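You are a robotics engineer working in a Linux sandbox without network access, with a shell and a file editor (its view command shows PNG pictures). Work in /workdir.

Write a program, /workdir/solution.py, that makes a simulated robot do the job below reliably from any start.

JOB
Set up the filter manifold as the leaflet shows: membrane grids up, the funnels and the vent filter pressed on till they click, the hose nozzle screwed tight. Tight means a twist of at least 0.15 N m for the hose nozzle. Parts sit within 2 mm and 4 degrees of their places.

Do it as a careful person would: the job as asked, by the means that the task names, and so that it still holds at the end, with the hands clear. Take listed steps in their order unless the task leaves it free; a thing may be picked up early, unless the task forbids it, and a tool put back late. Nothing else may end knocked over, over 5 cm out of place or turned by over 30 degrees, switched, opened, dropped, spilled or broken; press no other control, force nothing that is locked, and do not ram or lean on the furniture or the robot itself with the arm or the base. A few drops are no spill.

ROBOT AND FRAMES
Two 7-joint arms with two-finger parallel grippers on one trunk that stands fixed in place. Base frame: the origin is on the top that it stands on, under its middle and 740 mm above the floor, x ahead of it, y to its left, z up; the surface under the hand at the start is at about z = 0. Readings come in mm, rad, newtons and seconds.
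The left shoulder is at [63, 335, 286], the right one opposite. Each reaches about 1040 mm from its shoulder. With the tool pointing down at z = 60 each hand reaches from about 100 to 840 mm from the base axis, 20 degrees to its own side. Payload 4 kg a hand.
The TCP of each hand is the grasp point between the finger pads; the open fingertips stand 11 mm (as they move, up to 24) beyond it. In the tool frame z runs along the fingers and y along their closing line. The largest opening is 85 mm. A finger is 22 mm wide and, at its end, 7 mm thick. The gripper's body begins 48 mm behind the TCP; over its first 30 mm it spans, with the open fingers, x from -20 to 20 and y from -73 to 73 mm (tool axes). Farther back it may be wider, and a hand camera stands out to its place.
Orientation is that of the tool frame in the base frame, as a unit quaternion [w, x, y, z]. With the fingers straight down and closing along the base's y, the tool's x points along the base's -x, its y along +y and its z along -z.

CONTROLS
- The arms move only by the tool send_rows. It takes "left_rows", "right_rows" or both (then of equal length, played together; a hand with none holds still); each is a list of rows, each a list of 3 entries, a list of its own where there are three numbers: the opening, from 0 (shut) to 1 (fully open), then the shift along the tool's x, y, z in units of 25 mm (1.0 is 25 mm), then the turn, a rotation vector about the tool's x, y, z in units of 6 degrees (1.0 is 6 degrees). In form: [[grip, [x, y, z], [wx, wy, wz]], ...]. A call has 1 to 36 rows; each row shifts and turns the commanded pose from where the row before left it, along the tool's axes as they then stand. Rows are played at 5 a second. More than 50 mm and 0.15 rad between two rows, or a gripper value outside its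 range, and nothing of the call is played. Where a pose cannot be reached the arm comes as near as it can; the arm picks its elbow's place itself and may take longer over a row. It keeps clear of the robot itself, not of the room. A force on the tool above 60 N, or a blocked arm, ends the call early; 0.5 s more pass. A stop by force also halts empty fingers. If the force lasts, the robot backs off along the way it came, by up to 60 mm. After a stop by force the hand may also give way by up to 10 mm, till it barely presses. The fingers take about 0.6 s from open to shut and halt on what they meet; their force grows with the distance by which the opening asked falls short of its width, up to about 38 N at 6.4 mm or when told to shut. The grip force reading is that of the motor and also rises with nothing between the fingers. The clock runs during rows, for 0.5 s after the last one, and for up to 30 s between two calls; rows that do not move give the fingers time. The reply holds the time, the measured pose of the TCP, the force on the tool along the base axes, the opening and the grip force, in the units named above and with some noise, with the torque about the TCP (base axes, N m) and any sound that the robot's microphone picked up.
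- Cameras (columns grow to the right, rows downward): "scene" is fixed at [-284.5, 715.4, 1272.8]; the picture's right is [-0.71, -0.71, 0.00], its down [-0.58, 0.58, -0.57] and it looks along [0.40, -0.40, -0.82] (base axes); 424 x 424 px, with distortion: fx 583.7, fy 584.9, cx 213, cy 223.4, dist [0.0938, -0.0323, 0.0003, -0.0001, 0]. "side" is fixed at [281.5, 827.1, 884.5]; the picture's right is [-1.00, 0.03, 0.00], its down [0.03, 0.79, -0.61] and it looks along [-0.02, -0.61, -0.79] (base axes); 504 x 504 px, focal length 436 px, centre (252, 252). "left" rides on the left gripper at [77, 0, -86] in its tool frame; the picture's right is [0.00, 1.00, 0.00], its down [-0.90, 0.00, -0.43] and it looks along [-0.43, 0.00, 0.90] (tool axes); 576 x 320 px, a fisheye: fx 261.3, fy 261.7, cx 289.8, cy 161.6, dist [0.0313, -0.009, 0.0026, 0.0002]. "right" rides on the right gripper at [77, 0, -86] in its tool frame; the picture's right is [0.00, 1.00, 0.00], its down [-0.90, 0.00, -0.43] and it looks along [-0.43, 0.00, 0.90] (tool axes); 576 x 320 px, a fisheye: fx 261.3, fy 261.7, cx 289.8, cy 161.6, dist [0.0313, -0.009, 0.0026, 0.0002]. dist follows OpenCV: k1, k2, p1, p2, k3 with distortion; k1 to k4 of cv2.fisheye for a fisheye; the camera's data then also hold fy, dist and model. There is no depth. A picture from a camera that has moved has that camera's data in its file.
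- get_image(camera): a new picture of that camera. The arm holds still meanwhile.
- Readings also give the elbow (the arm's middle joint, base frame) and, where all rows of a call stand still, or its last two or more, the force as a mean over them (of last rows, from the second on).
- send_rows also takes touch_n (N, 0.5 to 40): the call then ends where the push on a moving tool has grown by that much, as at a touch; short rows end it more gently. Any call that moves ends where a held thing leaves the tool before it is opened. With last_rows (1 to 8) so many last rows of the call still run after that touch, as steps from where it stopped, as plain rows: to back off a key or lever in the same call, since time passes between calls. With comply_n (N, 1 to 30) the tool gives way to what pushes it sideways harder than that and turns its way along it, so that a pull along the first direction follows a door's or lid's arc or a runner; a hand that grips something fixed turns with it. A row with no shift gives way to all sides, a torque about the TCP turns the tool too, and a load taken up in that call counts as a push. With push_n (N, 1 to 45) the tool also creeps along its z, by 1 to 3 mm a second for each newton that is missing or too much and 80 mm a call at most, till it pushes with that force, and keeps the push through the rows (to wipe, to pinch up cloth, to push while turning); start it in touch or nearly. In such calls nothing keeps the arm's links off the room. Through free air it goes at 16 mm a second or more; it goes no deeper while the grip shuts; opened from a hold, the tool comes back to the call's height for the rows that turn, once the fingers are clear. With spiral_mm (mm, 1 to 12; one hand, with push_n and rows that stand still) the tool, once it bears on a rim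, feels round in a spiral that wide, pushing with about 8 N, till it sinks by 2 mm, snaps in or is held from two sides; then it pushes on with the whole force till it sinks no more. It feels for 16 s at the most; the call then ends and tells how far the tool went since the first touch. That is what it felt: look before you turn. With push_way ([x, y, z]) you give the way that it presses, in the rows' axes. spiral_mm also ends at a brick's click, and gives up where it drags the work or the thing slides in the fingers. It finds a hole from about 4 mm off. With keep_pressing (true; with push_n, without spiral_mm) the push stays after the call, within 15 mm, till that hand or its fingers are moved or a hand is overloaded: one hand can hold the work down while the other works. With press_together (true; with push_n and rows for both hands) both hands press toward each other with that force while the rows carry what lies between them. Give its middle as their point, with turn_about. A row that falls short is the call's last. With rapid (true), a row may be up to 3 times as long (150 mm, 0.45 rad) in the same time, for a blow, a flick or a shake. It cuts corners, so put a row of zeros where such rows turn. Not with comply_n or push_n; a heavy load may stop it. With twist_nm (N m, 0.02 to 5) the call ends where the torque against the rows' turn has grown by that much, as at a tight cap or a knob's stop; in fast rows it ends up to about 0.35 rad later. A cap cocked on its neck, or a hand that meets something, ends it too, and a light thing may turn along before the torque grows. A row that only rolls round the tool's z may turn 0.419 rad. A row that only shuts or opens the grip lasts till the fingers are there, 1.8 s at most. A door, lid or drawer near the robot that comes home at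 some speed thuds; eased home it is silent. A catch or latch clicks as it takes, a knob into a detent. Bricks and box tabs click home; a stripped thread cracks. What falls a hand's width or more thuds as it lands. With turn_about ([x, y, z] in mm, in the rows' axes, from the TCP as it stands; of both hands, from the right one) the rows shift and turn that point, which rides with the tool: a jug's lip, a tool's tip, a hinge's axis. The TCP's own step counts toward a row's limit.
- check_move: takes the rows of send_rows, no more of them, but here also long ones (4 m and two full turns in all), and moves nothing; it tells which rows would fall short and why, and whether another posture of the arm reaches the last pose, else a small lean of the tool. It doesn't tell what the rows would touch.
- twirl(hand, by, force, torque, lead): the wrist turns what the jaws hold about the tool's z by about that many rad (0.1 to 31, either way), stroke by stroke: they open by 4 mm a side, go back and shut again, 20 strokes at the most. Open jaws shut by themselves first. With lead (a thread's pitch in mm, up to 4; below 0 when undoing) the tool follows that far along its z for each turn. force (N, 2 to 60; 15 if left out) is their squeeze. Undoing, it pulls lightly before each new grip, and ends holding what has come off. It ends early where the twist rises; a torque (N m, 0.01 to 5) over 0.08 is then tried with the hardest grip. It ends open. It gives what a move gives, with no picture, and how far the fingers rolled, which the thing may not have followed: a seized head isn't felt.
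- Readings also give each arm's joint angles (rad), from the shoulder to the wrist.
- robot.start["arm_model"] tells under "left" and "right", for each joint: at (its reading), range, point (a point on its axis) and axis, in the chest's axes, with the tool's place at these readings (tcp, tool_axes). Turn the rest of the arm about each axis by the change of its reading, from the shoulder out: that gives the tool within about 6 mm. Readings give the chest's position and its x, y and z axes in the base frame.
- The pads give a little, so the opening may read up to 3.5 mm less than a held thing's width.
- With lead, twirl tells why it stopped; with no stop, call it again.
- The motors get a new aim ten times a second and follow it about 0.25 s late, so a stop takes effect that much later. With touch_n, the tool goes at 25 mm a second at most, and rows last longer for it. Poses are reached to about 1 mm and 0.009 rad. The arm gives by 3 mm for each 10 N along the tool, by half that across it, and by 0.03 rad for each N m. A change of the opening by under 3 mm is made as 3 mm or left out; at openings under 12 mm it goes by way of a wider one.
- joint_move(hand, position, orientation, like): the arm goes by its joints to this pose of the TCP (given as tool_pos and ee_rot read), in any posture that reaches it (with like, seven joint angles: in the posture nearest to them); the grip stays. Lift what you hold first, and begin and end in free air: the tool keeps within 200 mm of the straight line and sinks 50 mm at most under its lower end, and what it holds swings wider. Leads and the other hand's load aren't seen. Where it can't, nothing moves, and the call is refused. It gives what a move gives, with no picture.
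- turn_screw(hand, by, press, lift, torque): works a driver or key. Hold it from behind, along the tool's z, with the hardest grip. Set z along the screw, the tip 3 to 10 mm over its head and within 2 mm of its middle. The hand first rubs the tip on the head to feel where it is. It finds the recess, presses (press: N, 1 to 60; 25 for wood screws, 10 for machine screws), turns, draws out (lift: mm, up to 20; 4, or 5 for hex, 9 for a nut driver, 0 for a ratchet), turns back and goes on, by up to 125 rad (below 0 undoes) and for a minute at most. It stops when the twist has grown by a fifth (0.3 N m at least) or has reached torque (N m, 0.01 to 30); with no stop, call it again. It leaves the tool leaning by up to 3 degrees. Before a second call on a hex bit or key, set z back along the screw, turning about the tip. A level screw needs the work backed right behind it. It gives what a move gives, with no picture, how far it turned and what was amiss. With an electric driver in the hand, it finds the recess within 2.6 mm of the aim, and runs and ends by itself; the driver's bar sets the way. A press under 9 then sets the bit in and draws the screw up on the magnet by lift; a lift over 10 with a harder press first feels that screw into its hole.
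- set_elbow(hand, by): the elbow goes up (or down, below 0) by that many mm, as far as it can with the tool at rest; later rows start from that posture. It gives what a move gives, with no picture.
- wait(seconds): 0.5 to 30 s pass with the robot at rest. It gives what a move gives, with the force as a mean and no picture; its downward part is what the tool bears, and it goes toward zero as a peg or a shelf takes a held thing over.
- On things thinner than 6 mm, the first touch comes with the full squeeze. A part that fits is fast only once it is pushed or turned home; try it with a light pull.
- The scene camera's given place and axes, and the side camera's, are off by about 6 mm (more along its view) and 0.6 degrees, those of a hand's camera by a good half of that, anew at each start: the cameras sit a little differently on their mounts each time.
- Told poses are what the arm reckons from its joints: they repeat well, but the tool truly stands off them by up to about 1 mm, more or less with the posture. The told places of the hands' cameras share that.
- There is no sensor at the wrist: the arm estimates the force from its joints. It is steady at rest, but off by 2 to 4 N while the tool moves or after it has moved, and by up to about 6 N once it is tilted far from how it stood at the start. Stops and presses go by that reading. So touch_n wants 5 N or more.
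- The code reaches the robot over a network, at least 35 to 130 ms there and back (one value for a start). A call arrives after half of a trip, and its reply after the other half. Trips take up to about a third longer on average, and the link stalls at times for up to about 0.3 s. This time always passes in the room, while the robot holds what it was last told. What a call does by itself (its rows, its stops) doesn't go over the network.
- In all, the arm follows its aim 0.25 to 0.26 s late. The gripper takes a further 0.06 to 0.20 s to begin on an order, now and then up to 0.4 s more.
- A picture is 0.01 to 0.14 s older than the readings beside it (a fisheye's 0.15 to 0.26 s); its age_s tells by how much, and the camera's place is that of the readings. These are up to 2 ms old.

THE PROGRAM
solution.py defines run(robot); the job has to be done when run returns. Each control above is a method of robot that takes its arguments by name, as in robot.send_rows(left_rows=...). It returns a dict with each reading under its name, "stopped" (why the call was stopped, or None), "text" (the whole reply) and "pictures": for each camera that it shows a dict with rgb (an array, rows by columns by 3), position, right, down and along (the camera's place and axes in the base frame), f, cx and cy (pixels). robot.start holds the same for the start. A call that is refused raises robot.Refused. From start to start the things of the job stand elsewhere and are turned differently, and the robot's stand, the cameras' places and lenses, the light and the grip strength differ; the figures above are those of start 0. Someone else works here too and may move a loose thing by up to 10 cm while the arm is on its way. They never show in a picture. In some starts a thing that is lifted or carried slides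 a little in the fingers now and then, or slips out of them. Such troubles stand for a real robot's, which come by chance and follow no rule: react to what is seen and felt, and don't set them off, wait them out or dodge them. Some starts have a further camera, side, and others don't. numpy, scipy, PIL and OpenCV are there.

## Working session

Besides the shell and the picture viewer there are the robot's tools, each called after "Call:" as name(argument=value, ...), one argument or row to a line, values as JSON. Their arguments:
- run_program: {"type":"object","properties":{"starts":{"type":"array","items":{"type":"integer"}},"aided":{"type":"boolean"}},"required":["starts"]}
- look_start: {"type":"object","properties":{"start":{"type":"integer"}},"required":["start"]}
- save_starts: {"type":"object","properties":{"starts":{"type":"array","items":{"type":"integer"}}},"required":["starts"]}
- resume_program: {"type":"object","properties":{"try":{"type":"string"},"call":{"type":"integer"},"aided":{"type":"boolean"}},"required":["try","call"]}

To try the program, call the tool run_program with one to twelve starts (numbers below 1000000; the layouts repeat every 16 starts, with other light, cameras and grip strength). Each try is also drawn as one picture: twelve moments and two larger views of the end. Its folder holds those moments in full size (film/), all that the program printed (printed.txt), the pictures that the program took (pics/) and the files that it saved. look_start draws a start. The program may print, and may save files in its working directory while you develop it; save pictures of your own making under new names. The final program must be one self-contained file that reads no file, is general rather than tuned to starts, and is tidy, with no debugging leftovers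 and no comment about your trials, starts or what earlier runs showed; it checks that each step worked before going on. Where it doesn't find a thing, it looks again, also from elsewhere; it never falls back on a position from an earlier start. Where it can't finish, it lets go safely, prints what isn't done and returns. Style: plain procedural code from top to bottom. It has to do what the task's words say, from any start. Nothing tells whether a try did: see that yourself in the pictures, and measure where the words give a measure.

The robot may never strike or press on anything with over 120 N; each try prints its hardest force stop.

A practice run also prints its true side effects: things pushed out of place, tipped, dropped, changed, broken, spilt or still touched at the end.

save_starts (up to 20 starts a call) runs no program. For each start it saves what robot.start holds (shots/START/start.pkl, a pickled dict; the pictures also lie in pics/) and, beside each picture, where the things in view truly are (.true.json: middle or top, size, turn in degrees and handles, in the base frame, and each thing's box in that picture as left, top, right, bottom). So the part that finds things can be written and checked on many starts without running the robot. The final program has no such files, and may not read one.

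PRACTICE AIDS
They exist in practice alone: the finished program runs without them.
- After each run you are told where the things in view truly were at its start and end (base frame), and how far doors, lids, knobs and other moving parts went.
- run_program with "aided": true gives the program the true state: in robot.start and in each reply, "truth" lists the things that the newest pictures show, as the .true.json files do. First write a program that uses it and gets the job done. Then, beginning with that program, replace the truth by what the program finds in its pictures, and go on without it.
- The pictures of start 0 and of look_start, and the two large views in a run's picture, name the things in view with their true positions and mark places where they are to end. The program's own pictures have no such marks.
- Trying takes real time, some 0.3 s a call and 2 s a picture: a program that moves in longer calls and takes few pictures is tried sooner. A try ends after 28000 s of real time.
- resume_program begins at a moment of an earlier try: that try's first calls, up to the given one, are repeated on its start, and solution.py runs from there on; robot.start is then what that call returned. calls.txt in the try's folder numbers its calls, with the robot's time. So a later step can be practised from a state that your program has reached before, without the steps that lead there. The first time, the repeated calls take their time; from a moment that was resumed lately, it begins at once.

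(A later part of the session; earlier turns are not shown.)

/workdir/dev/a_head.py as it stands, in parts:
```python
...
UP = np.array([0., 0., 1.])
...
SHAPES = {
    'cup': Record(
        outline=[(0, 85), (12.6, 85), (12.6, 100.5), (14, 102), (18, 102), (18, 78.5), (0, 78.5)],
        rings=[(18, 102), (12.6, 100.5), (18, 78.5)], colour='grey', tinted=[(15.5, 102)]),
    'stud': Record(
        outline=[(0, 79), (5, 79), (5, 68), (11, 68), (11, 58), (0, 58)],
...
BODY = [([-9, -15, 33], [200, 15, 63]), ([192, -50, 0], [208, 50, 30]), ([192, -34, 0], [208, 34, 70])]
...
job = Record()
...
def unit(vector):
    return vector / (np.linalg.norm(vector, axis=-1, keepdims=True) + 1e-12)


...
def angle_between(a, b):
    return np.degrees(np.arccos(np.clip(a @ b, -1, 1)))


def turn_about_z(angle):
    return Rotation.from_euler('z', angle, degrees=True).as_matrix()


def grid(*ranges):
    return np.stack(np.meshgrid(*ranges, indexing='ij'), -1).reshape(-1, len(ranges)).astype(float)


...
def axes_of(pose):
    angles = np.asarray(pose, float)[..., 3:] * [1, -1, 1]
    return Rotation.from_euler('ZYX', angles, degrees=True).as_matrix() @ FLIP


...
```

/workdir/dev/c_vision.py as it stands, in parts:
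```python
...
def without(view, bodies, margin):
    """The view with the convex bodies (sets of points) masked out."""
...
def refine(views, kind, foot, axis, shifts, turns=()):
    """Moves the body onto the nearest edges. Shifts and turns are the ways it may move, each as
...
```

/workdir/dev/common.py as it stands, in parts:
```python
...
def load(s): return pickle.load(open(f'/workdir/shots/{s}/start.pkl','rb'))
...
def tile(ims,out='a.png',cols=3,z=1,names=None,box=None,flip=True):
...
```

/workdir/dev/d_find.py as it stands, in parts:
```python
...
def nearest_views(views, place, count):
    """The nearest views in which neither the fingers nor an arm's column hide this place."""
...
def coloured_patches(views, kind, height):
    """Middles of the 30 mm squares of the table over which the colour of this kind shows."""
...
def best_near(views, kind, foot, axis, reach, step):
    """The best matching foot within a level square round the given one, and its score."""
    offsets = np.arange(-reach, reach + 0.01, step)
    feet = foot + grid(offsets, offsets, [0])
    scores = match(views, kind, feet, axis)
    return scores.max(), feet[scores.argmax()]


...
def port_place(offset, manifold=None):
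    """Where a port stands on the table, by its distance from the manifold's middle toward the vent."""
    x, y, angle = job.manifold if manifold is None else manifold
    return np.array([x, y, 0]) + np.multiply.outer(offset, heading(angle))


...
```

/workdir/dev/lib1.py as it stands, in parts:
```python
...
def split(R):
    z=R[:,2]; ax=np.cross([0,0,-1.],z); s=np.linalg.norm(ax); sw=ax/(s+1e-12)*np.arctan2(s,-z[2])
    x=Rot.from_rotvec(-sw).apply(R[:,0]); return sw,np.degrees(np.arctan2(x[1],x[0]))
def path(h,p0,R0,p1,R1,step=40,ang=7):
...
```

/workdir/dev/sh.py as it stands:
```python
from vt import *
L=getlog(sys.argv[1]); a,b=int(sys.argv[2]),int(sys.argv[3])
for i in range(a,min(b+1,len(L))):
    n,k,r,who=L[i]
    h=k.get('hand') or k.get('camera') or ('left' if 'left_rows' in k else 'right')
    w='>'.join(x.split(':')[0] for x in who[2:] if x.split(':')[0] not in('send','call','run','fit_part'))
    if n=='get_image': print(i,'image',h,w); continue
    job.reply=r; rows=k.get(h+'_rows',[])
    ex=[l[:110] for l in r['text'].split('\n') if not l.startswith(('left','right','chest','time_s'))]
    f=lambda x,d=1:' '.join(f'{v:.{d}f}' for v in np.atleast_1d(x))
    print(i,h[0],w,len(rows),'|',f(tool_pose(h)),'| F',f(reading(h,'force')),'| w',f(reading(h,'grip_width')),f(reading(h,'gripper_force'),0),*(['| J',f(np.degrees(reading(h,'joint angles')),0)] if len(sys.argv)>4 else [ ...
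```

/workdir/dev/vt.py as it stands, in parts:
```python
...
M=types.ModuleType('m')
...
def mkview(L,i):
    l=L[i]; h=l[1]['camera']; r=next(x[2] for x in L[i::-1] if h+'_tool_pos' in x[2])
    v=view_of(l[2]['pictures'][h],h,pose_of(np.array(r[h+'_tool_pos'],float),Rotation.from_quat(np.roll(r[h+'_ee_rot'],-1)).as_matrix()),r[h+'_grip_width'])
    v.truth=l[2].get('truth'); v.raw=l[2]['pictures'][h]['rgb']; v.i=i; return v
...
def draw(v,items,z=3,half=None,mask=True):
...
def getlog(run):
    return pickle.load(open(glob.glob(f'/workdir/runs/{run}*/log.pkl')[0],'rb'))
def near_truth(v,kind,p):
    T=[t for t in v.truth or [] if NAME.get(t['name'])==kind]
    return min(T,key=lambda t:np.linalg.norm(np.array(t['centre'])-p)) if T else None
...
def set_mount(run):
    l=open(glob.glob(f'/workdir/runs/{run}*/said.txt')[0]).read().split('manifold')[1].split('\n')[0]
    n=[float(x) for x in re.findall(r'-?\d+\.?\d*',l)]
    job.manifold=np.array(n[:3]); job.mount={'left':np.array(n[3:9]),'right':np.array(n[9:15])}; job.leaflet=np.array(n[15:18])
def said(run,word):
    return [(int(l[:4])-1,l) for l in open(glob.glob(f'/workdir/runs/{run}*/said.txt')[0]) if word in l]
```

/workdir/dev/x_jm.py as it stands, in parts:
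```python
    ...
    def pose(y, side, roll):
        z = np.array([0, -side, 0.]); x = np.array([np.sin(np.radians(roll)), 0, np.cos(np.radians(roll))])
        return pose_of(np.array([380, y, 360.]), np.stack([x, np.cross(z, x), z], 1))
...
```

View /workdir/v/a.png

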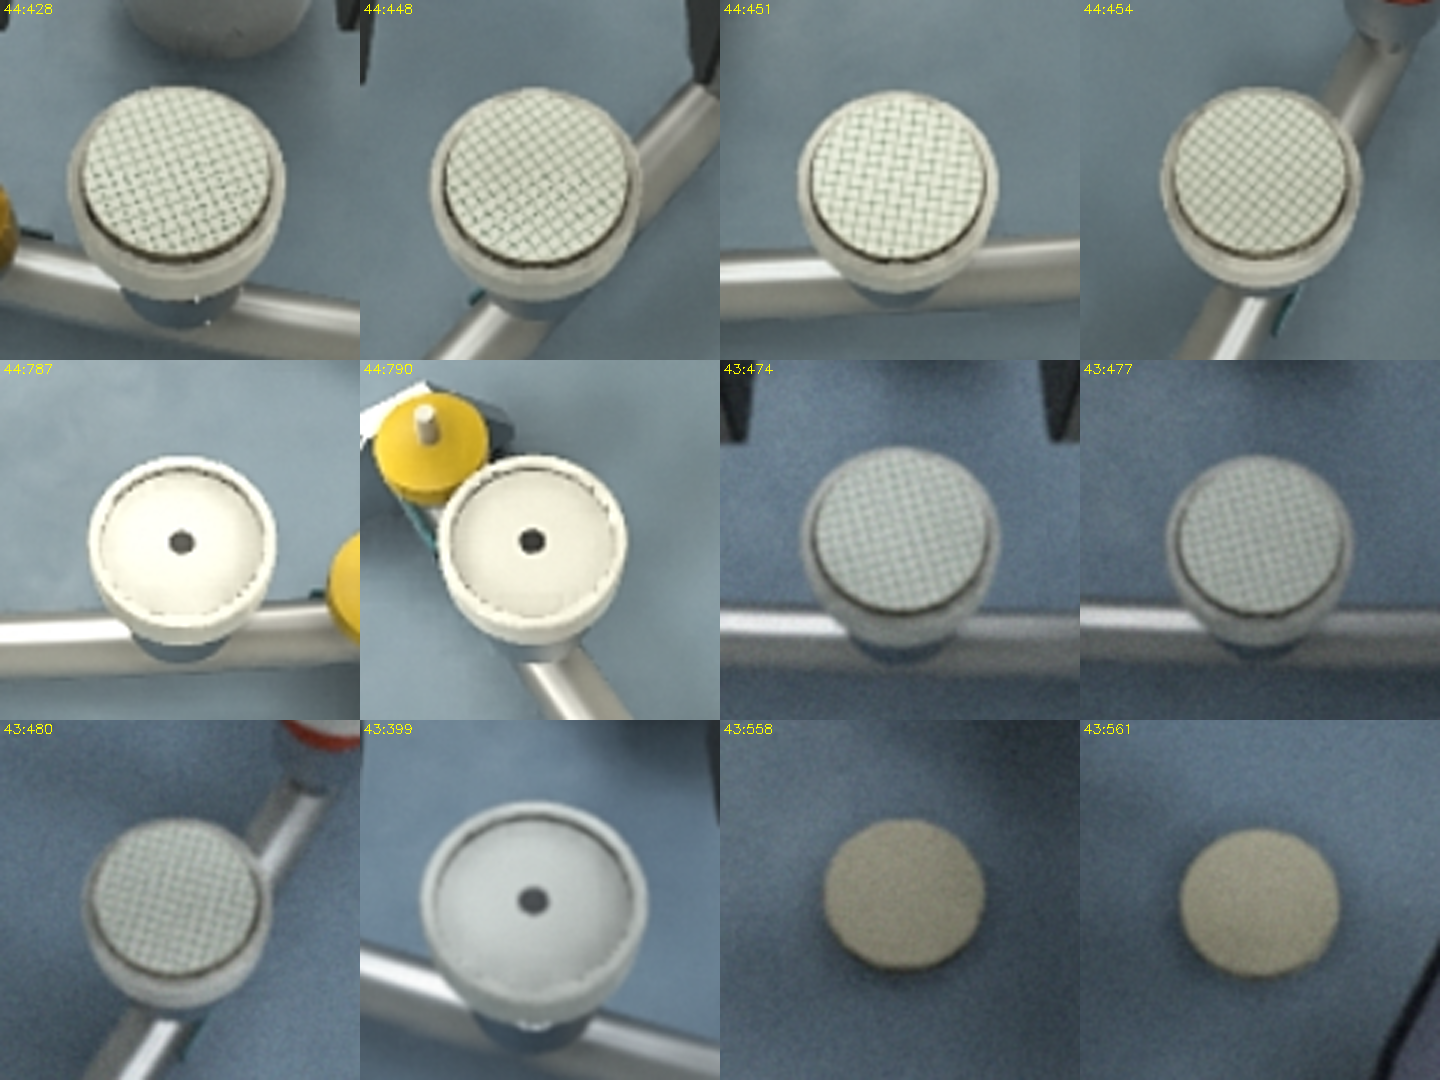

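```bash
cd /workdir/dev && python3 sh.py 016_start45 356 366 j | cut -c1-330; python3 sh.py 016_start42 1043 1060 | cut -c1-260;  python3 sh.py 016_start42 1089 1101 | cut -c1-260; python3 sh.py 016_start42 1138 1156 | cut -c1-260
```

```text
356 l set_up>pick_up>travel 11 | 181.0 499.6 300.3 45.0 -32.0 -0.5 | F 1.5 0.9 -0.6 | w 49.5 0 | J -1 19 65 105 -4 97 25
357 l set_up>pick_up>travel>move 8 | 128.5 448.2 98.1 45.0 -32.0 0.7 | F 0.3 3.0 -0.6 | w 49.5 0 | J -13 37 54 135 -20 55 40
358 image left set_up>pick_up>look
359 l set_up>pick_up>move 13 | 130.9 446.4 42.5 45.0 -32.0 0.1 | F 0.6 1.6 -0.1 | w 49.5 0 | J -19 45 45 136 -29 46 45
360 l set_up>pick_up>settle>move 2 | 131.2 446.6 42.6 45.0 -32.0 0.1 | F 0.7 1.5 -0.2 | w 49.5 0 | J -19 45 45 136 -29 46 45
361 l set_up>pick_up>set_opening 2 | 131.7 447.4 43.5 44.9 -31.9 -0.4 | F 0.2 0.3 0.9 | w 0.0 27 | J -20 45 45 136 -29 46 46
362 l set_up>pick_up>let_go>set_opening 2 | 131.7 447.4 43.4 44.9 -31.9 -0.4 | F 0.4 0.3 0.7 | w 48.8 0 | J -20 45 45 136 -29 46 46
363 l set_up>pick_up>let_go>nudge>move 7 | 131.9 446.6 98.3 44.9 -31.9 -0.4 | F 0.9 0.3 -1.8 | w 48.8 0 | J -13 37 53 134 -20 56 40
364 l set_up>pick_up>examine>close_view>travel 7 | 163.3 507.6 240.0 60.2 -20.1 0.1 | F -0.4 0.4 -1.0 | w 85.1 0 | J 1 12 72 118 -8 78 16
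365 l set_up>pick_up>examine>close_view>travel>move 6 | 139.1 466.1 99.0 60.2 -20.2 0.3 | F 0.7 0.0 -0.9 | w 85.1 0 | J -17 29 59 139 -25 49 37
366 image left set_up>pick_up>examine>close_view>look
1043 l set_up>hand_over>swing_to 0 | 369.8 21.1 400.1 -0.1 29.9 -89.8 | F 0.9 0.9 0.9 | w 40.0 27
1044 image left set_up>hand_over>take_over>look
1045 r set_up>hand_over>take_over>set_opening 2 | 170.8 -620.7 330.5 -70.0 0.2 -0.1 | F -3.6 -1.1 -0.5 | w 50.4 0
1046 r set_up>hand_over>take_over>swing_to 0 | 374.9 -112.3 402.8 0.1 -60.2 87.2 | F -4.6 -4.3 0.8 | w 50.4 0
1047 r set_up>hand_over>take_over>move 3 | 373.1 -82.6 402.7 1.0 -59.8 87.9 | F -5.4 -5.7 -0.2 | w 50.4 0
1048 r set_up>hand_over>take_over>move 14 | 370.6 -22.8 402.0 0.8 -59.8 87.9 | F -5.5 -5.7 0.0 | w 50.4 0
1049 r set_up>hand_over>take_over>settle>move 2 | 370.3 -22.8 401.1 0.8 -59.8 87.9 | F -5.8 -5.9 0.7 | w 50.4 0
1050 r set_up>hand_over>take_over>settle>move 2 | 369.8 -22.0 401.1 0.1 -60.2 87.2 | F -5.1 -4.9 0.2 | w 50.4 0
1051 r set_up>hand_over>take_over>settle>move 2 | 371.2 -22.1 400.9 0.7 -59.8 87.8 | F -4.6 -5.2 0.2 | w 50.4 0
1052 r set_up>hand_over>take_over>settle>move 2 | 370.4 -22.7 401.0 0.7 -59.8 87.8 | F -5.0 -5.3 0.3 | w 50.4 0
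1053 r set_up>hand_over>take_over>set_opening 2 | 378.4 -28.3 404.1 -0.2 -59.7 88.0 | F 4.8 -13.7 8.2 | w 4.8 25
1054 r set_up>hand_over>set_opening 2 | 371.3 -22.4 401.2 0.8 -60.0 87.9 | F -4.5 -4.8 0.2 | w 50.4 0
1055 r set_up>hand_over>nudge>move 13 | 375.9 -132.9 403.0 0.8 -60.0 87.9 | F -5.1 -3.7 0.7 | w 50.4 0
1056 r set_up>hand_over>swing_to 0 | 170.1 -620.3 329.9 -69.8 0.1 0.3 | F -2.5 -1.2 -1.6 | w 50.4 0
1057 l set_up>hand_over>swing_to 0 | 329.7 100.4 380.7 -46.9 0.0 0.3 | F -0.2 1.5 -0.9 | w 40.0 27
1058 l set_up>put_down>travel 7 | 326.1 0.0 299.6 0.2 -0.3 -0.5 | F -0.7 1.5 0.5 | w 40.0 27
1059 l set_up>put_down>travel>move 8 | 324.7 1.1 80.2 0.1 -0.1 -0.2 | F -0.8 1.4 0.0 | w 40.0 27
1060 l set_up>put_down>settle>move 5 | 325.8 -0.2 49.9 -0.3 -0.1 -0.2 | F 0.0 1.4 0.6 | w 40.0 26
1089 l set_up>hand_over>swing_to 0 | 370.4 21.0 399.7 0.1 29.9 -90.1 | F 1.1 -0.3 3.1 | w 40.0 27
1090 image left set_up>hand_over>take_over>look
1091 r set_up>hand_over>take_over>set_opening 2 | 170.3 -620.1 329.7 -69.8 0.0 0.2 | F -2.5 -1.1 -1.6 | w 50.4 0
1092 r set_up>hand_over>take_over>swing_to 0 | 367.4 -115.4 398.2 0.2 -60.1 90.3 | F -5.6 -3.9 0.7 | w 50.4 0
1093 r set_up>hand_over>take_over>move 3 | 367.3 -84.7 398.6 1.0 -59.7 91.0 | F -6.1 -4.8 0.5 | w 50.4 0
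1094 r set_up>hand_over>take_over>move 13 | 367.8 -24.8 399.1 0.8 -60.1 91.0 | F -5.9 -5.8 1.0 | w 50.4 0
1095 r set_up>hand_over>take_over>settle>move 2 | 367.8 -24.9 399.2 0.8 -60.1 91.0 | F -6.1 -5.9 1.0 | w 50.4 0
1096 r set_up>hand_over>take_over>settle>move 2 | 367.3 -25.3 398.9 -0.6 -60.3 89.5 | F -6.4 -6.2 -0.3 | w 50.4 0
1097 r set_up>hand_over>take_over>settle>move 2 | 367.3 -25.3 398.7 0.0 -59.7 90.4 | F -6.1 -6.2 -0.6 | w 50.4 0
1098 r set_up>hand_over>take_over>set_opening 2 | 367.3 -26.2 398.6 0.5 -60.1 90.8 | F -7.9 -7.8 0.1 | w 0.0 17
1099 r set_up>hand_over>set_opening 2 | 366.8 -25.5 398.2 0.5 -60.2 91.0 | F -6.5 -5.0 -0.3 | w 49.6 0
1100 r set_up>hand_over>nudge>move 13 | 366.3 -136.0 398.2 0.5 -60.2 91.0 | F -5.7 -5.3 0.0 | w 49.6 0
1101 r set_up>hand_over>swing_to 0 | 170.1 -620.2 329.7 -69.8 -0.1 0.2 | F -3.6 0.1 -1.5 | w 49.6 0
1138 r set_up>hand_over>take_over>swing_to 0 | 375.6 -111.2 402.9 0.5 -60.0 87.3 | F -5.6 -5.4 0.1 | w 49.6 0
1139 r set_up>hand_over>take_over>move 3 | 373.5 -80.8 402.4 0.6 -60.3 88.1 | F -5.9 -4.2 0.3 | w 49.6 0
1140 r set_up>hand_over>take_over>move 13 | 371.4 -20.7 401.0 1.1 -59.7 88.0 | F -6.2 -4.8 0.0 | w 49.6 0
1141 r set_up>hand_over>take_over>settle>move 2 | 371.4 -22.7 401.1 0.3 -60.0 87.5 | F -6.7 -4.8 0.0 | w 49.6 0
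1142 r set_up>hand_over>take_over>settle>move 2 | 371.7 -21.0 401.2 0.4 -60.0 87.6 | F -6.3 -4.8 0.2 | w 49.6 0
1143 r set_up>hand_over>take_over>settle>move 2 | 370.9 -21.6 400.6 0.3 -60.0 87.5 | F -6.2 -4.9 0.3 | w 49.6 0
1144 r set_up>hand_over>take_over>settle>move 2 | 370.9 -21.5 400.7 0.4 -60.0 87.6 | F -6.2 -4.8 0.5 | w 49.6 0
1145 r set_up>hand_over>take_over>settle>move 2 | 371.6 -20.8 401.9 0.4 -60.0 87.6 | F -5.9 -4.6 0.7 | w 49.6 0
1146 r set_up>hand_over>take_over>settle>move 2 | 370.9 -21.7 401.0 1.1 -60.1 88.0 | F -5.6 -3.0 0.3 | w 49.6 0
1147 r set_up>hand_over>take_over>set_opening 2 | 371.0 -21.8 401.0 1.1 -60.1 88.0 | F -5.1 -3.5 0.5 | w 40.0 27
1148 l set_up>hand_over>set_opening 2 | 369.7 21.4 400.1 -0.0 29.9 -89.7 | F 1.3 -0.7 2.1 | w 50.4 0
1149 l set_up>hand_over>nudge>move 13 | 369.6 131.6 400.2 -0.0 29.9 -89.7 | F 1.8 -1.8 2.6 | w 50.4 0
1150 l set_up>hand_over>swing_to 0 | 170.0 620.0 329.7 70.0 0.2 -0.1 | F 0.5 0.2 -0.6 | w 50.4 0
1151 r set_up>hand_over>swing_to 0 | 370.8 -20.8 401.1 1.0 -60.1 88.1 | F -5.5 -3.3 0.2 | w 0.0 22 heard: thud stopped (right hand): the held thing left the tool; the commanded pose is now the measured one
1152 r set_up>search_for>look_from>travel 17 | 401.3 -0.7 320.2 30.0 7.8 0.0 | F -3.1 -0.3 1.0 | w 85.1 0
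1153 r set_up>search_for>look_from>travel>move 2 | 398.9 0.2 320.0 30.0 7.8 0.0 | F -2.3 -1.0 0.9 | w 85.1 0
1154 image right set_up>search_for>look_from>look
1155 r set_up>search_for>look_from>travel 5 | 300.1 -110.3 319.3 0.2 8.4 -0.0 | F -2.9 -1.2 -3.0 | w 85.1 0
1156 r set_up>search_for>look_from>travel>move 2 | 300.3 -110.5 319.8 -0.4 8.0 0.1 | F -2.5 -1.3 -2.4 | w 85.1 0
```

```bash
cd /workdir/dev && grep -n "^10[3-9][0-9]\|^11[0-5][0-9]" ../runs/016_start42/said.txt | cut -c1-170 | grep "hold\|sight\|shut"; cat > t20.py <<'EOF'
from vt import *
L=getlog('016_start45')
for i in (307,355,358,366,370):
    for j in range(i,i-4,-1):
        if L[j][0]=='get_image': print(j,[(t['centre'],t['tilt']) for t in L[j][2]['truth'] if 'bung' in t['name']]); break
ims=[];names=[]
run='016_start42'; L=getlog(run); set_mount(run)
for i in (1037,1044,1090,1136,409,783):
    i=min([g for g,l in enumerate(L) if l[0]=='get_image'],key=lambda g:abs(g-i)); v=mkview(L,i)
    t=near_truth(v,'membrane',v.pose[:3]); c=np.array(t['centre'],float)
    ax=UP if t['tilt'] in(0,180) or t['tilt']<20 else -axes_of(v.pose)[:,2]
    print(i,t['tilt'],(c-v.pose[:3])@axes_of(v.pose))
    ims.append(draw(v,[('membrane',c-3*ax,ax)],z=4,half=220,mask=False)); names.append(i)
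tile(ims,cols=3,names=names)
EOF
python3 t20.py
```

```text
289:1038   sight membrane [489.1 389.4 5.9] [-0.13 0.00 -0.06] 0.91 err [-0.90 -0.60 -0.10] tilt 180 180
291:1041   shut 40.0 26.6 [0.10 1.4 0.90]
292:1045   hold [0.10 0.73 1.3] [3.0 -0.17 -0.08] 0.62 0.74 40.0 err [-1.6 -2.2 0.70] tilt 89 90
300:1084   sight membrane [326.0 -1.1 5.9] [0.34 -0.30 -0.06] 0.90 err [-0.00 -1.1 -0.10] tilt 180 180
302:1087   shut 40.0 26.3 [-1.2 0.80 1.1]
303:1091   hold [-2.9 0.74 3.9] [-0.37 -0.27 -0.00] 0.70 0.74 40.0 err [-2.3 -4.7 0.10] tilt 90 90
311:1127   sight membrane [323.9 -0.37 5.9] [0.00 0.13 -0.06] 0.90 
313:1133   shut 40.0 27.1 [-0.60 1.0 1.1]
314:1137   hold [0.51 0.19 0.53] [2.6 -0.03 -0.07] 0.63 0.72 40.0 err [-0.60 -0.70 0.90] tilt 89 90
307 [([258.0, 469.0, 15.0], 0), ([123.0, 439.0, 15.0], 0), ([185.0, 603.0, 15.0], 0)]
355 [([259.0, 211.0, 101.0], 0), ([123.0, 439.0, 15.0], 0), ([251.0, 111.0, 101.0], 0)]
358 [([259.0, 211.0, 101.0], 0), ([123.0, 439.0, 15.0], 0), ([251.0, 111.0, 101.0], 0)]
366 [([259.0, 211.0, 101.0], 0), ([187.0, 524.0, 15.0], 180), ([251.0, 111.0, 101.0], 0)]
370 [([259.0, 211.0, 101.0], 0), ([187.0, 524.0, 15.0], 180), ([251.0, 111.0, 101.0], 0)]
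1037 180 [ 0.3  -1.71 76.49]
1044 90 [ 1.03 -0.64 21.1 ]
1090 90 [-0.73 -0.43 21.  ]
1136 90 [ 0.88 -0.66 21.41]
409 1 [ 0.16  0.37 20.9 ]
778 4 [ 0.74 -0.02 20.61]
```

View /workdir/v/a.png

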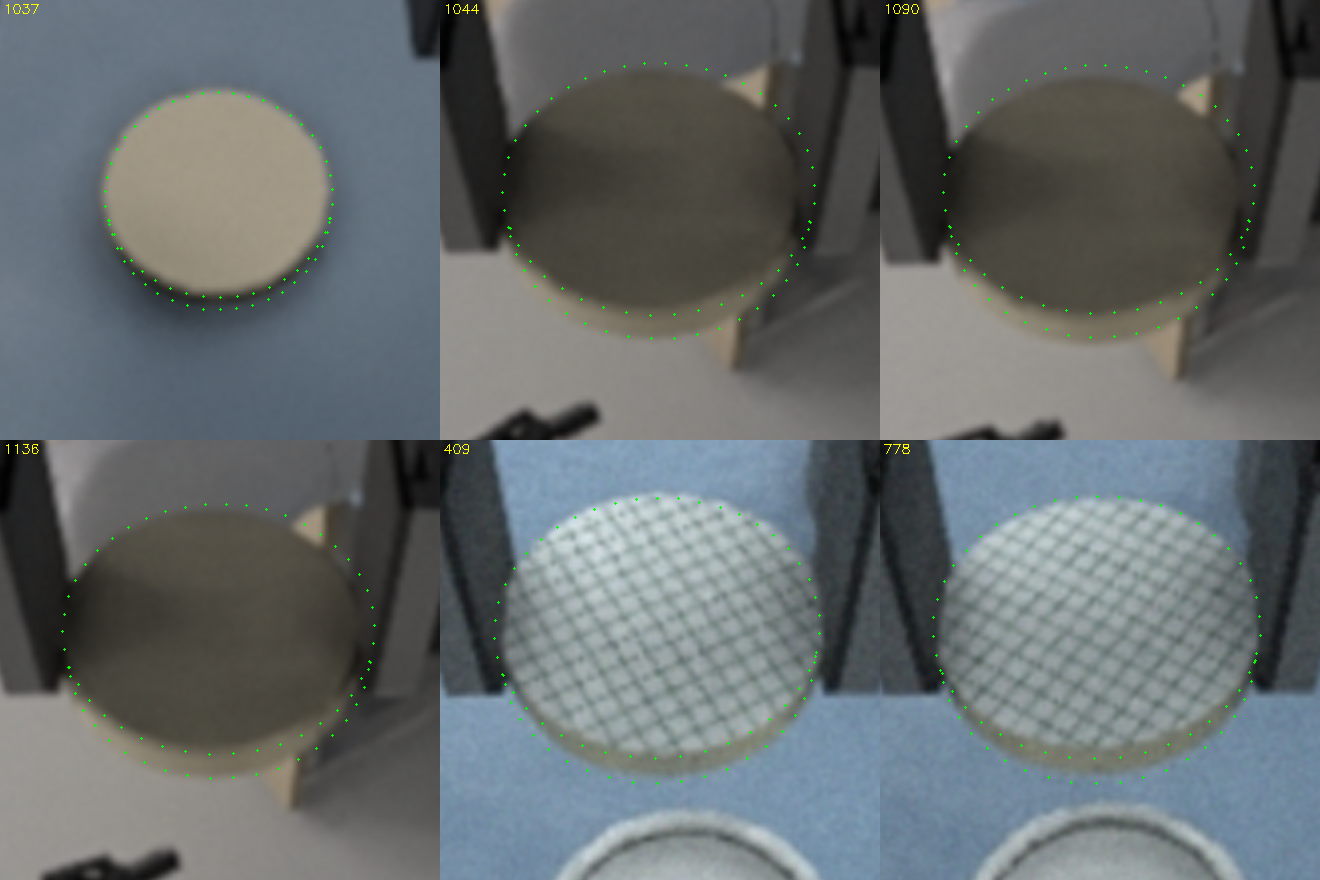

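```bash
cd /workdir/dev && cat > t20.py <<'EOF'
from vt import *
L=getlog('016_start42')
for i in range(1147,1152):
    r=L[i][2]; print(i,r['time_s'],r['right_grip_width'],r['right_gripper_force'],r['left_grip_width'],r['right_force'],[l for l in r['text'].split('\n') if not l.startswith(('left','right','chest','time_s','truth'))])
EOF
python3 t20.py; grep -n "noted" ../runs/016_start45/said.txt | head -20
```

```text
1147 2342.3 40.0 27.3 40.0 [-5.1, -3.5, 0.5] []
1148 2343.5 40.0 26.7 50.4 [-5.4, -3.0, 0.5] []
1149 2346.8 40.0 26.4 50.4 [-5.5, -2.9, 0.4] []
1150 2352.2 40.0 26.7 50.4 [-5.4, -3.0, 0.5] []
1151 2353.2 0.0 22.4 50.4 [-5.5, -3.3, 0.2] ['heard: thud', 'stopped (right hand): the held thing left the tool; the commanded pose is now the measured one']
2:  56   noted bung [122.0 440.0 0.00] 0.70
3:  56   noted bung [184.0 604.0 0.00] 0.65
4:  56   noted hose nozzle [408.0 138.0 0.00] 0.70
5:  56   noted vent filter [98.0 668.0 5.0] 0.57
6:  56   noted membrane [378.0 -122.0 22.0] 0.93
7:  56   noted membrane [390.0 -58.0 22.0] 0.92
8:  56   noted membrane [366.0 -186.0 22.0] 0.89
9:  56   noted filter base [368.0 524.0 5.0] 0.68
10:  56   noted filter base [348.0 586.0 5.0] 0.67
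11:  56   noted filter base [330.0 648.0 5.0] 0.63
12:  56   noted funnel [296.0 -272.0 0.00] 0.65
13:  56   noted funnel [110.0 -6.0 0.00] 0.64
14:  56   noted funnel [162.0 -112.0 0.00] 0.54
```

```bash
cd /workdir/dev && cat > t20.py <<'EOF'
from vt import *
run='016_start45'; L=getlog(run); set_mount(run)
V=[mkview(L,i) for i,l in enumerate(L[:100]) if l[0]=='get_image']
p=np.array([258,469,0.]); ims=[];names=[]
for v in nearest_views(V,p+15*UP,6):
    ims.append(draw(v,[('bung',p,UP)],z=4,half=200)); names.append(f"{v.i} {best_near([v],'bung',p,UP,4,1)[0]:.2f}")
tile(ims,cols=3,names=names)
P=coloured_patches(V[:14],'bung',14.5); print(P)
P=coloured_patches(V,'bung',14.5); print(P)
EOF
python3 t20.py
```

```text
[[105.  435.   14.5]
 [105.  465.   14.5]
 [135.  435.   14.5]
 [135.  465.   14.5]
 [165.  585.   14.5]
 [165.  615.   14.5]
 [195.  585.   14.5]
 [195.  615.   14.5]
 [255.  465.   14.5]
 [255.  495.   14.5]]
[[105.  435.   14.5]
 [105.  465.   14.5]
 [135.  435.   14.5]
 [135.  465.   14.5]
 [165.  585.   14.5]
 [165.  615.   14.5]
 [195.  585.   14.5]
 [195.  615.   14.5]
 [255.  465.   14.5]
 [255.  495.   14.5]]
```

View /workdir/v/a.png

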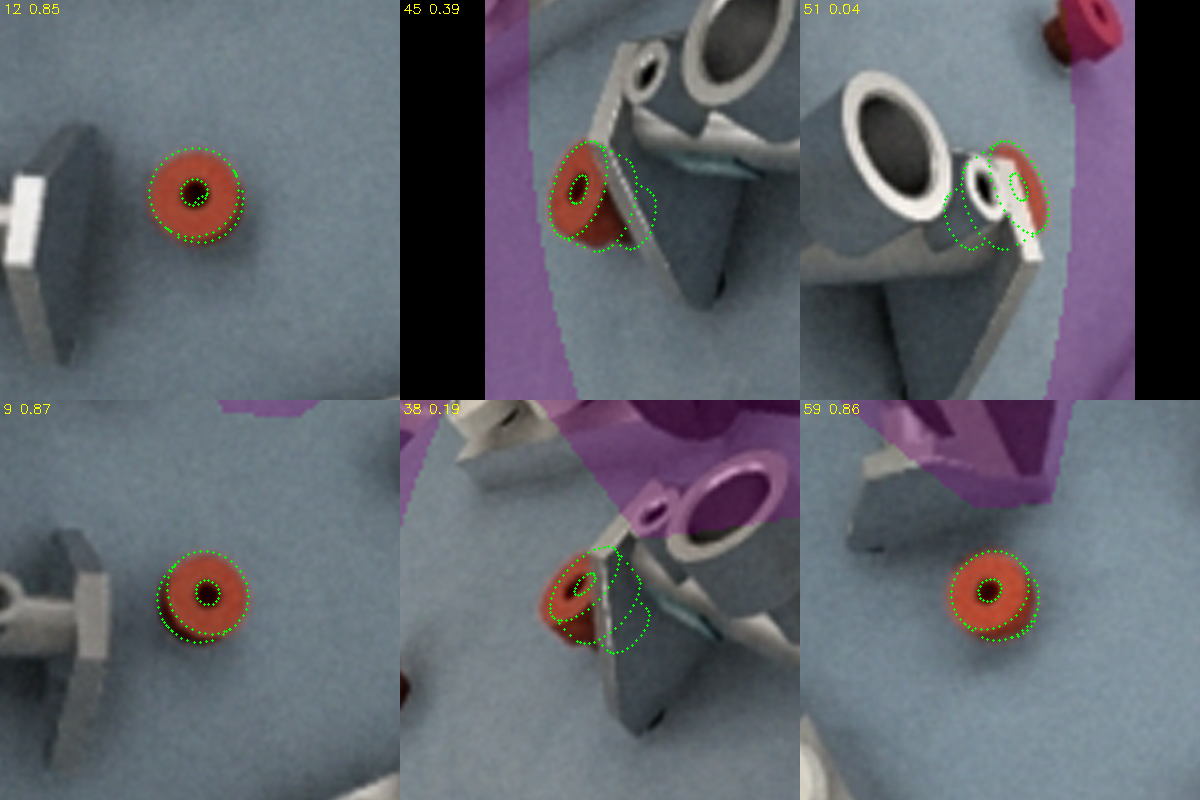

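```bash
cd /workdir/dev && export OMP_NUM_THREADS=1 OPENBLAS_NUM_THREADS=1 && cat > t20.py <<'EOF'
from vt import *
run='016_start45'; L=getlog(run); set_mount(run)
V=[mkview(L,i) for i,l in enumerate(L[:309]) if l[0]=='get_image' and i>297]
body = [port_place(0) + grid(np.linspace(low[0], high[0], 5), *zip(low[1:], high[1:])) * [side, 1, 1] @ turn_about_z(job.manifold[2]).T for low, high in BODY for side in (1, -1)]
V=[without(v,body,2) for v in V]
p=np.array([258,469,0.]); ims=[];names=[]
for v in V:
    ims.append(draw(v,[('bung',p,UP)],z=1)); names.append(f"{v.i} {best_near([v],'bung',p,UP,4,1)[0]:.2f}")
tile(ims,cols=2,names=names)
EOF
python3 t20.py
```

```text
(no output)
```

View /workdir/v/a.png

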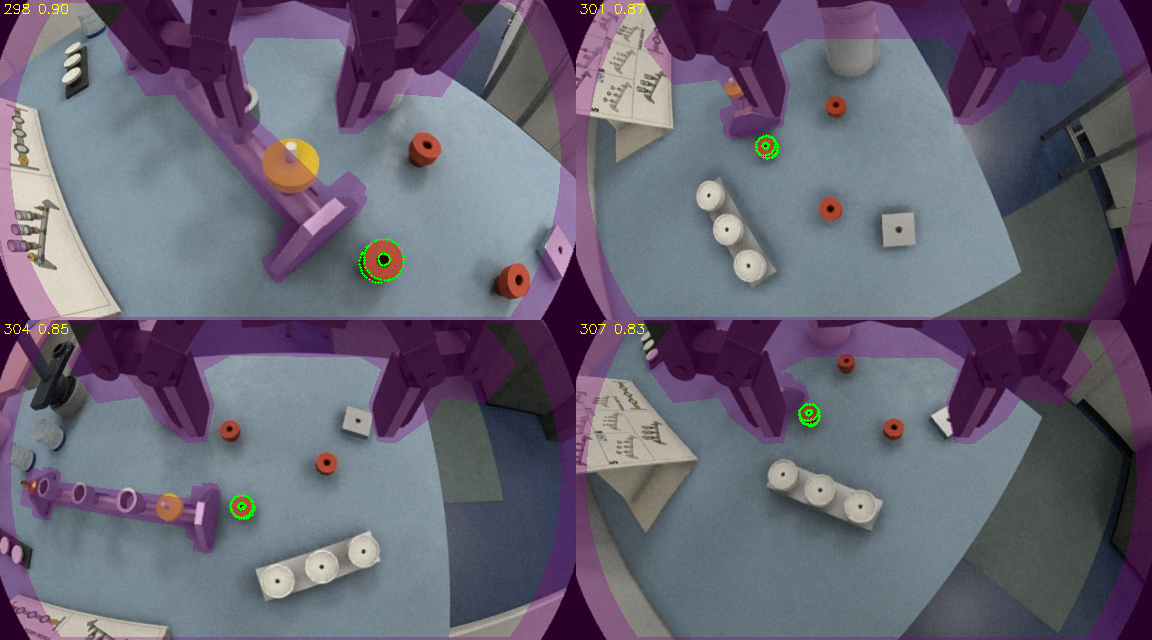

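```bash
cd /workdir/dev && export OMP_NUM_THREADS=1 OPENBLAS_NUM_THREADS=1 && cat > t21.py <<'EOF'
from vt import *
M.say=lambda *a:None
SHAPES['covered base']=Record(outline=[(0,6),(20,6),(20,3),(23.9,3),(23.9,-11),(0,-11)],rings=[(19.8,6),(21,3.2),(23.8,3),(23.9,-11)],colour='white',tinted=[(17,6),(8,6)])
import itertools
rows=[]
for d in sorted(glob.glob('/workdir/runs/01[346]_*')):
    run=d.split('/')[-1]
    if not os.path.exists(d+'/said.txt') or 'manifold' not in open(d+'/said.txt').read(): continue
    L=getlog(run); set_mount(run); cur=None
    for l in open(d+'/said.txt'):
        if l[5]!=' ': cur=l[5:]
        if cur and cur.startswith('membrane') and ' seat ' in l:
            i=int(l[:4])-1
            if L[i][0]!='get_image': continue
            v=mkview(L,i); b=near_truth(v,'filter base',v.pose[:3]); m=near_truth(v,'membrane',np.array(b['centre'])+23*UP)
            rows.append((run,i,v,b,m))
pickle.dump([(r,i,vars(v),b,m) for r,i,v,b,m in rows],open('/tmp/mseat.pkl','wb'))
EOF
python3 t21.py; cat > t22.py <<'EOF'
from vt import *
M.say=lambda *a:None
R=pickle.load(open('/tmp/mseat.pkl','rb'))
for rings in ([(20,6),(21,3.2),(23.8,3),(23.9,-11)],[(20,6),(23.8,3),(23.9,-11)]):
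  SHAPES['covered base']=Record(outline=[(0,6),(20,6),(20,3),(23.9,3),(23.9,-11),(0,-11)],rings=rings,colour='white',tinted=[(17,6),(8,6)])
  out=[]
  for run,i,v,b,m in R:
    v=Record(**v); seat=np.array([*b['centre'][:2],131.])
    sc,foot=best_near([v],'covered base',seat,UP,4,0.5)
    foot,axis,share=refine([v],'covered base',foot,UP,np.vstack([1.5*np.eye(3)[:2],6*unit(seat-v.place)]),3*np.eye(3)[:2])
    good=m and np.linalg.norm(np.array(m['centre'])-seat-3*UP)<2 and m['tilt']<2
    if good: out.append([*(foot-seat),angle_between(axis,UP),share,sc])
    else: print('  bad',run,i,m and (m['centre'],m['tilt']),seat,foot-seat,round(angle_between(axis,UP),1),round(share,2),round(sc,2))
  out=np.array(out); print(len(out)); print(out.mean(0),out.std(0),out.min(0),out.max(0),sep='\n')
EOF
python3 t22.py
```

```text
44
[-0.49 -0.1  -0.13  2.85  0.77  0.81]
[0.81 0.67 0.86 1.54 0.09 0.03]
[-2.46 -1.72 -2.13  0.39  0.54  0.76]
[0.89 1.5  2.36 5.25 0.93 0.86]
44
[ 0.01 -0.16  0.02  1.04  0.86  0.8 ]
[0.6  0.59 0.58 0.83 0.06 0.03]
[-1.47 -1.66 -1.35  0.16  0.7   0.75]
[1.12 1.21 1.13 4.78 0.99 0.87]
```

```bash
cd /workdir/dev && cat > t20.py <<'EOF'
from vt import *
L=getlog('016_start43')
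for i in (345,353,354,355,356,357):
    r=L[i][2]; print(i,r.get('time_s'),np.degrees(r.get('left_joint angles',0)).round(),r.get('left_elbow'),[l[:300] for l in r['text'].split('\n') if not l.startswith(('left','right','chest','time_s','truth'))])
print(np.round([r[1] for r in L[357][1]['left_rows']],2))
EOF
python3 t20.py; grep -n "def \|start" old/b_motion.py | head -5; grep -rh "commanded pose" ../runs/016_start43/calls.txt | head -3
```

```text
345 None 0.0 None ['taken']
353 624.9 [ 49.  32. -29.  96.  18.  55.  50.] [208.0, 167.0, 645.0] ["stopped in row 7 (left hand): the force on the tool changed by as much as was asked; the commanded pose now lies on the row's line, as far along as the tool got"]
354 644.4 [ 50.  32. -28. 101.  20.  47.  46.] [208.1, 164.1, 643.0] ['the left tool went since the first touch: [-1.0, 2.9, 0.5]']
355 645.3 [ 50.  32. -28. 102.  20.  47.  46.] [208.1, 164.1, 643.0] []
356 647.1 [ 50.  32. -28. 101.  20.  47.  46.] [208.1, 164.1, 643.0] []
357 649.1 [ 48.  28. -30.  97.  17.  57.  49.] [196.9, 187.0, 657.1] []
[[ 0.01 -0.02 -0.37]
 [ 0.01 -0.02 -0.37]
 [ 0.01 -0.02 -0.37]
 [ 0.01 -0.02 -0.37]
 [ 0.01 -0.02 -0.37]
 [ 0.01 -0.02 -0.37]
 [ 0.    0.    0.  ]]
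5:def reading(hand, name):
9:def tool_pose(hand):
14:def shifted(pose, shift):
18:def gap_to(hand, goal):
23:def still_rows(hand, count):
```

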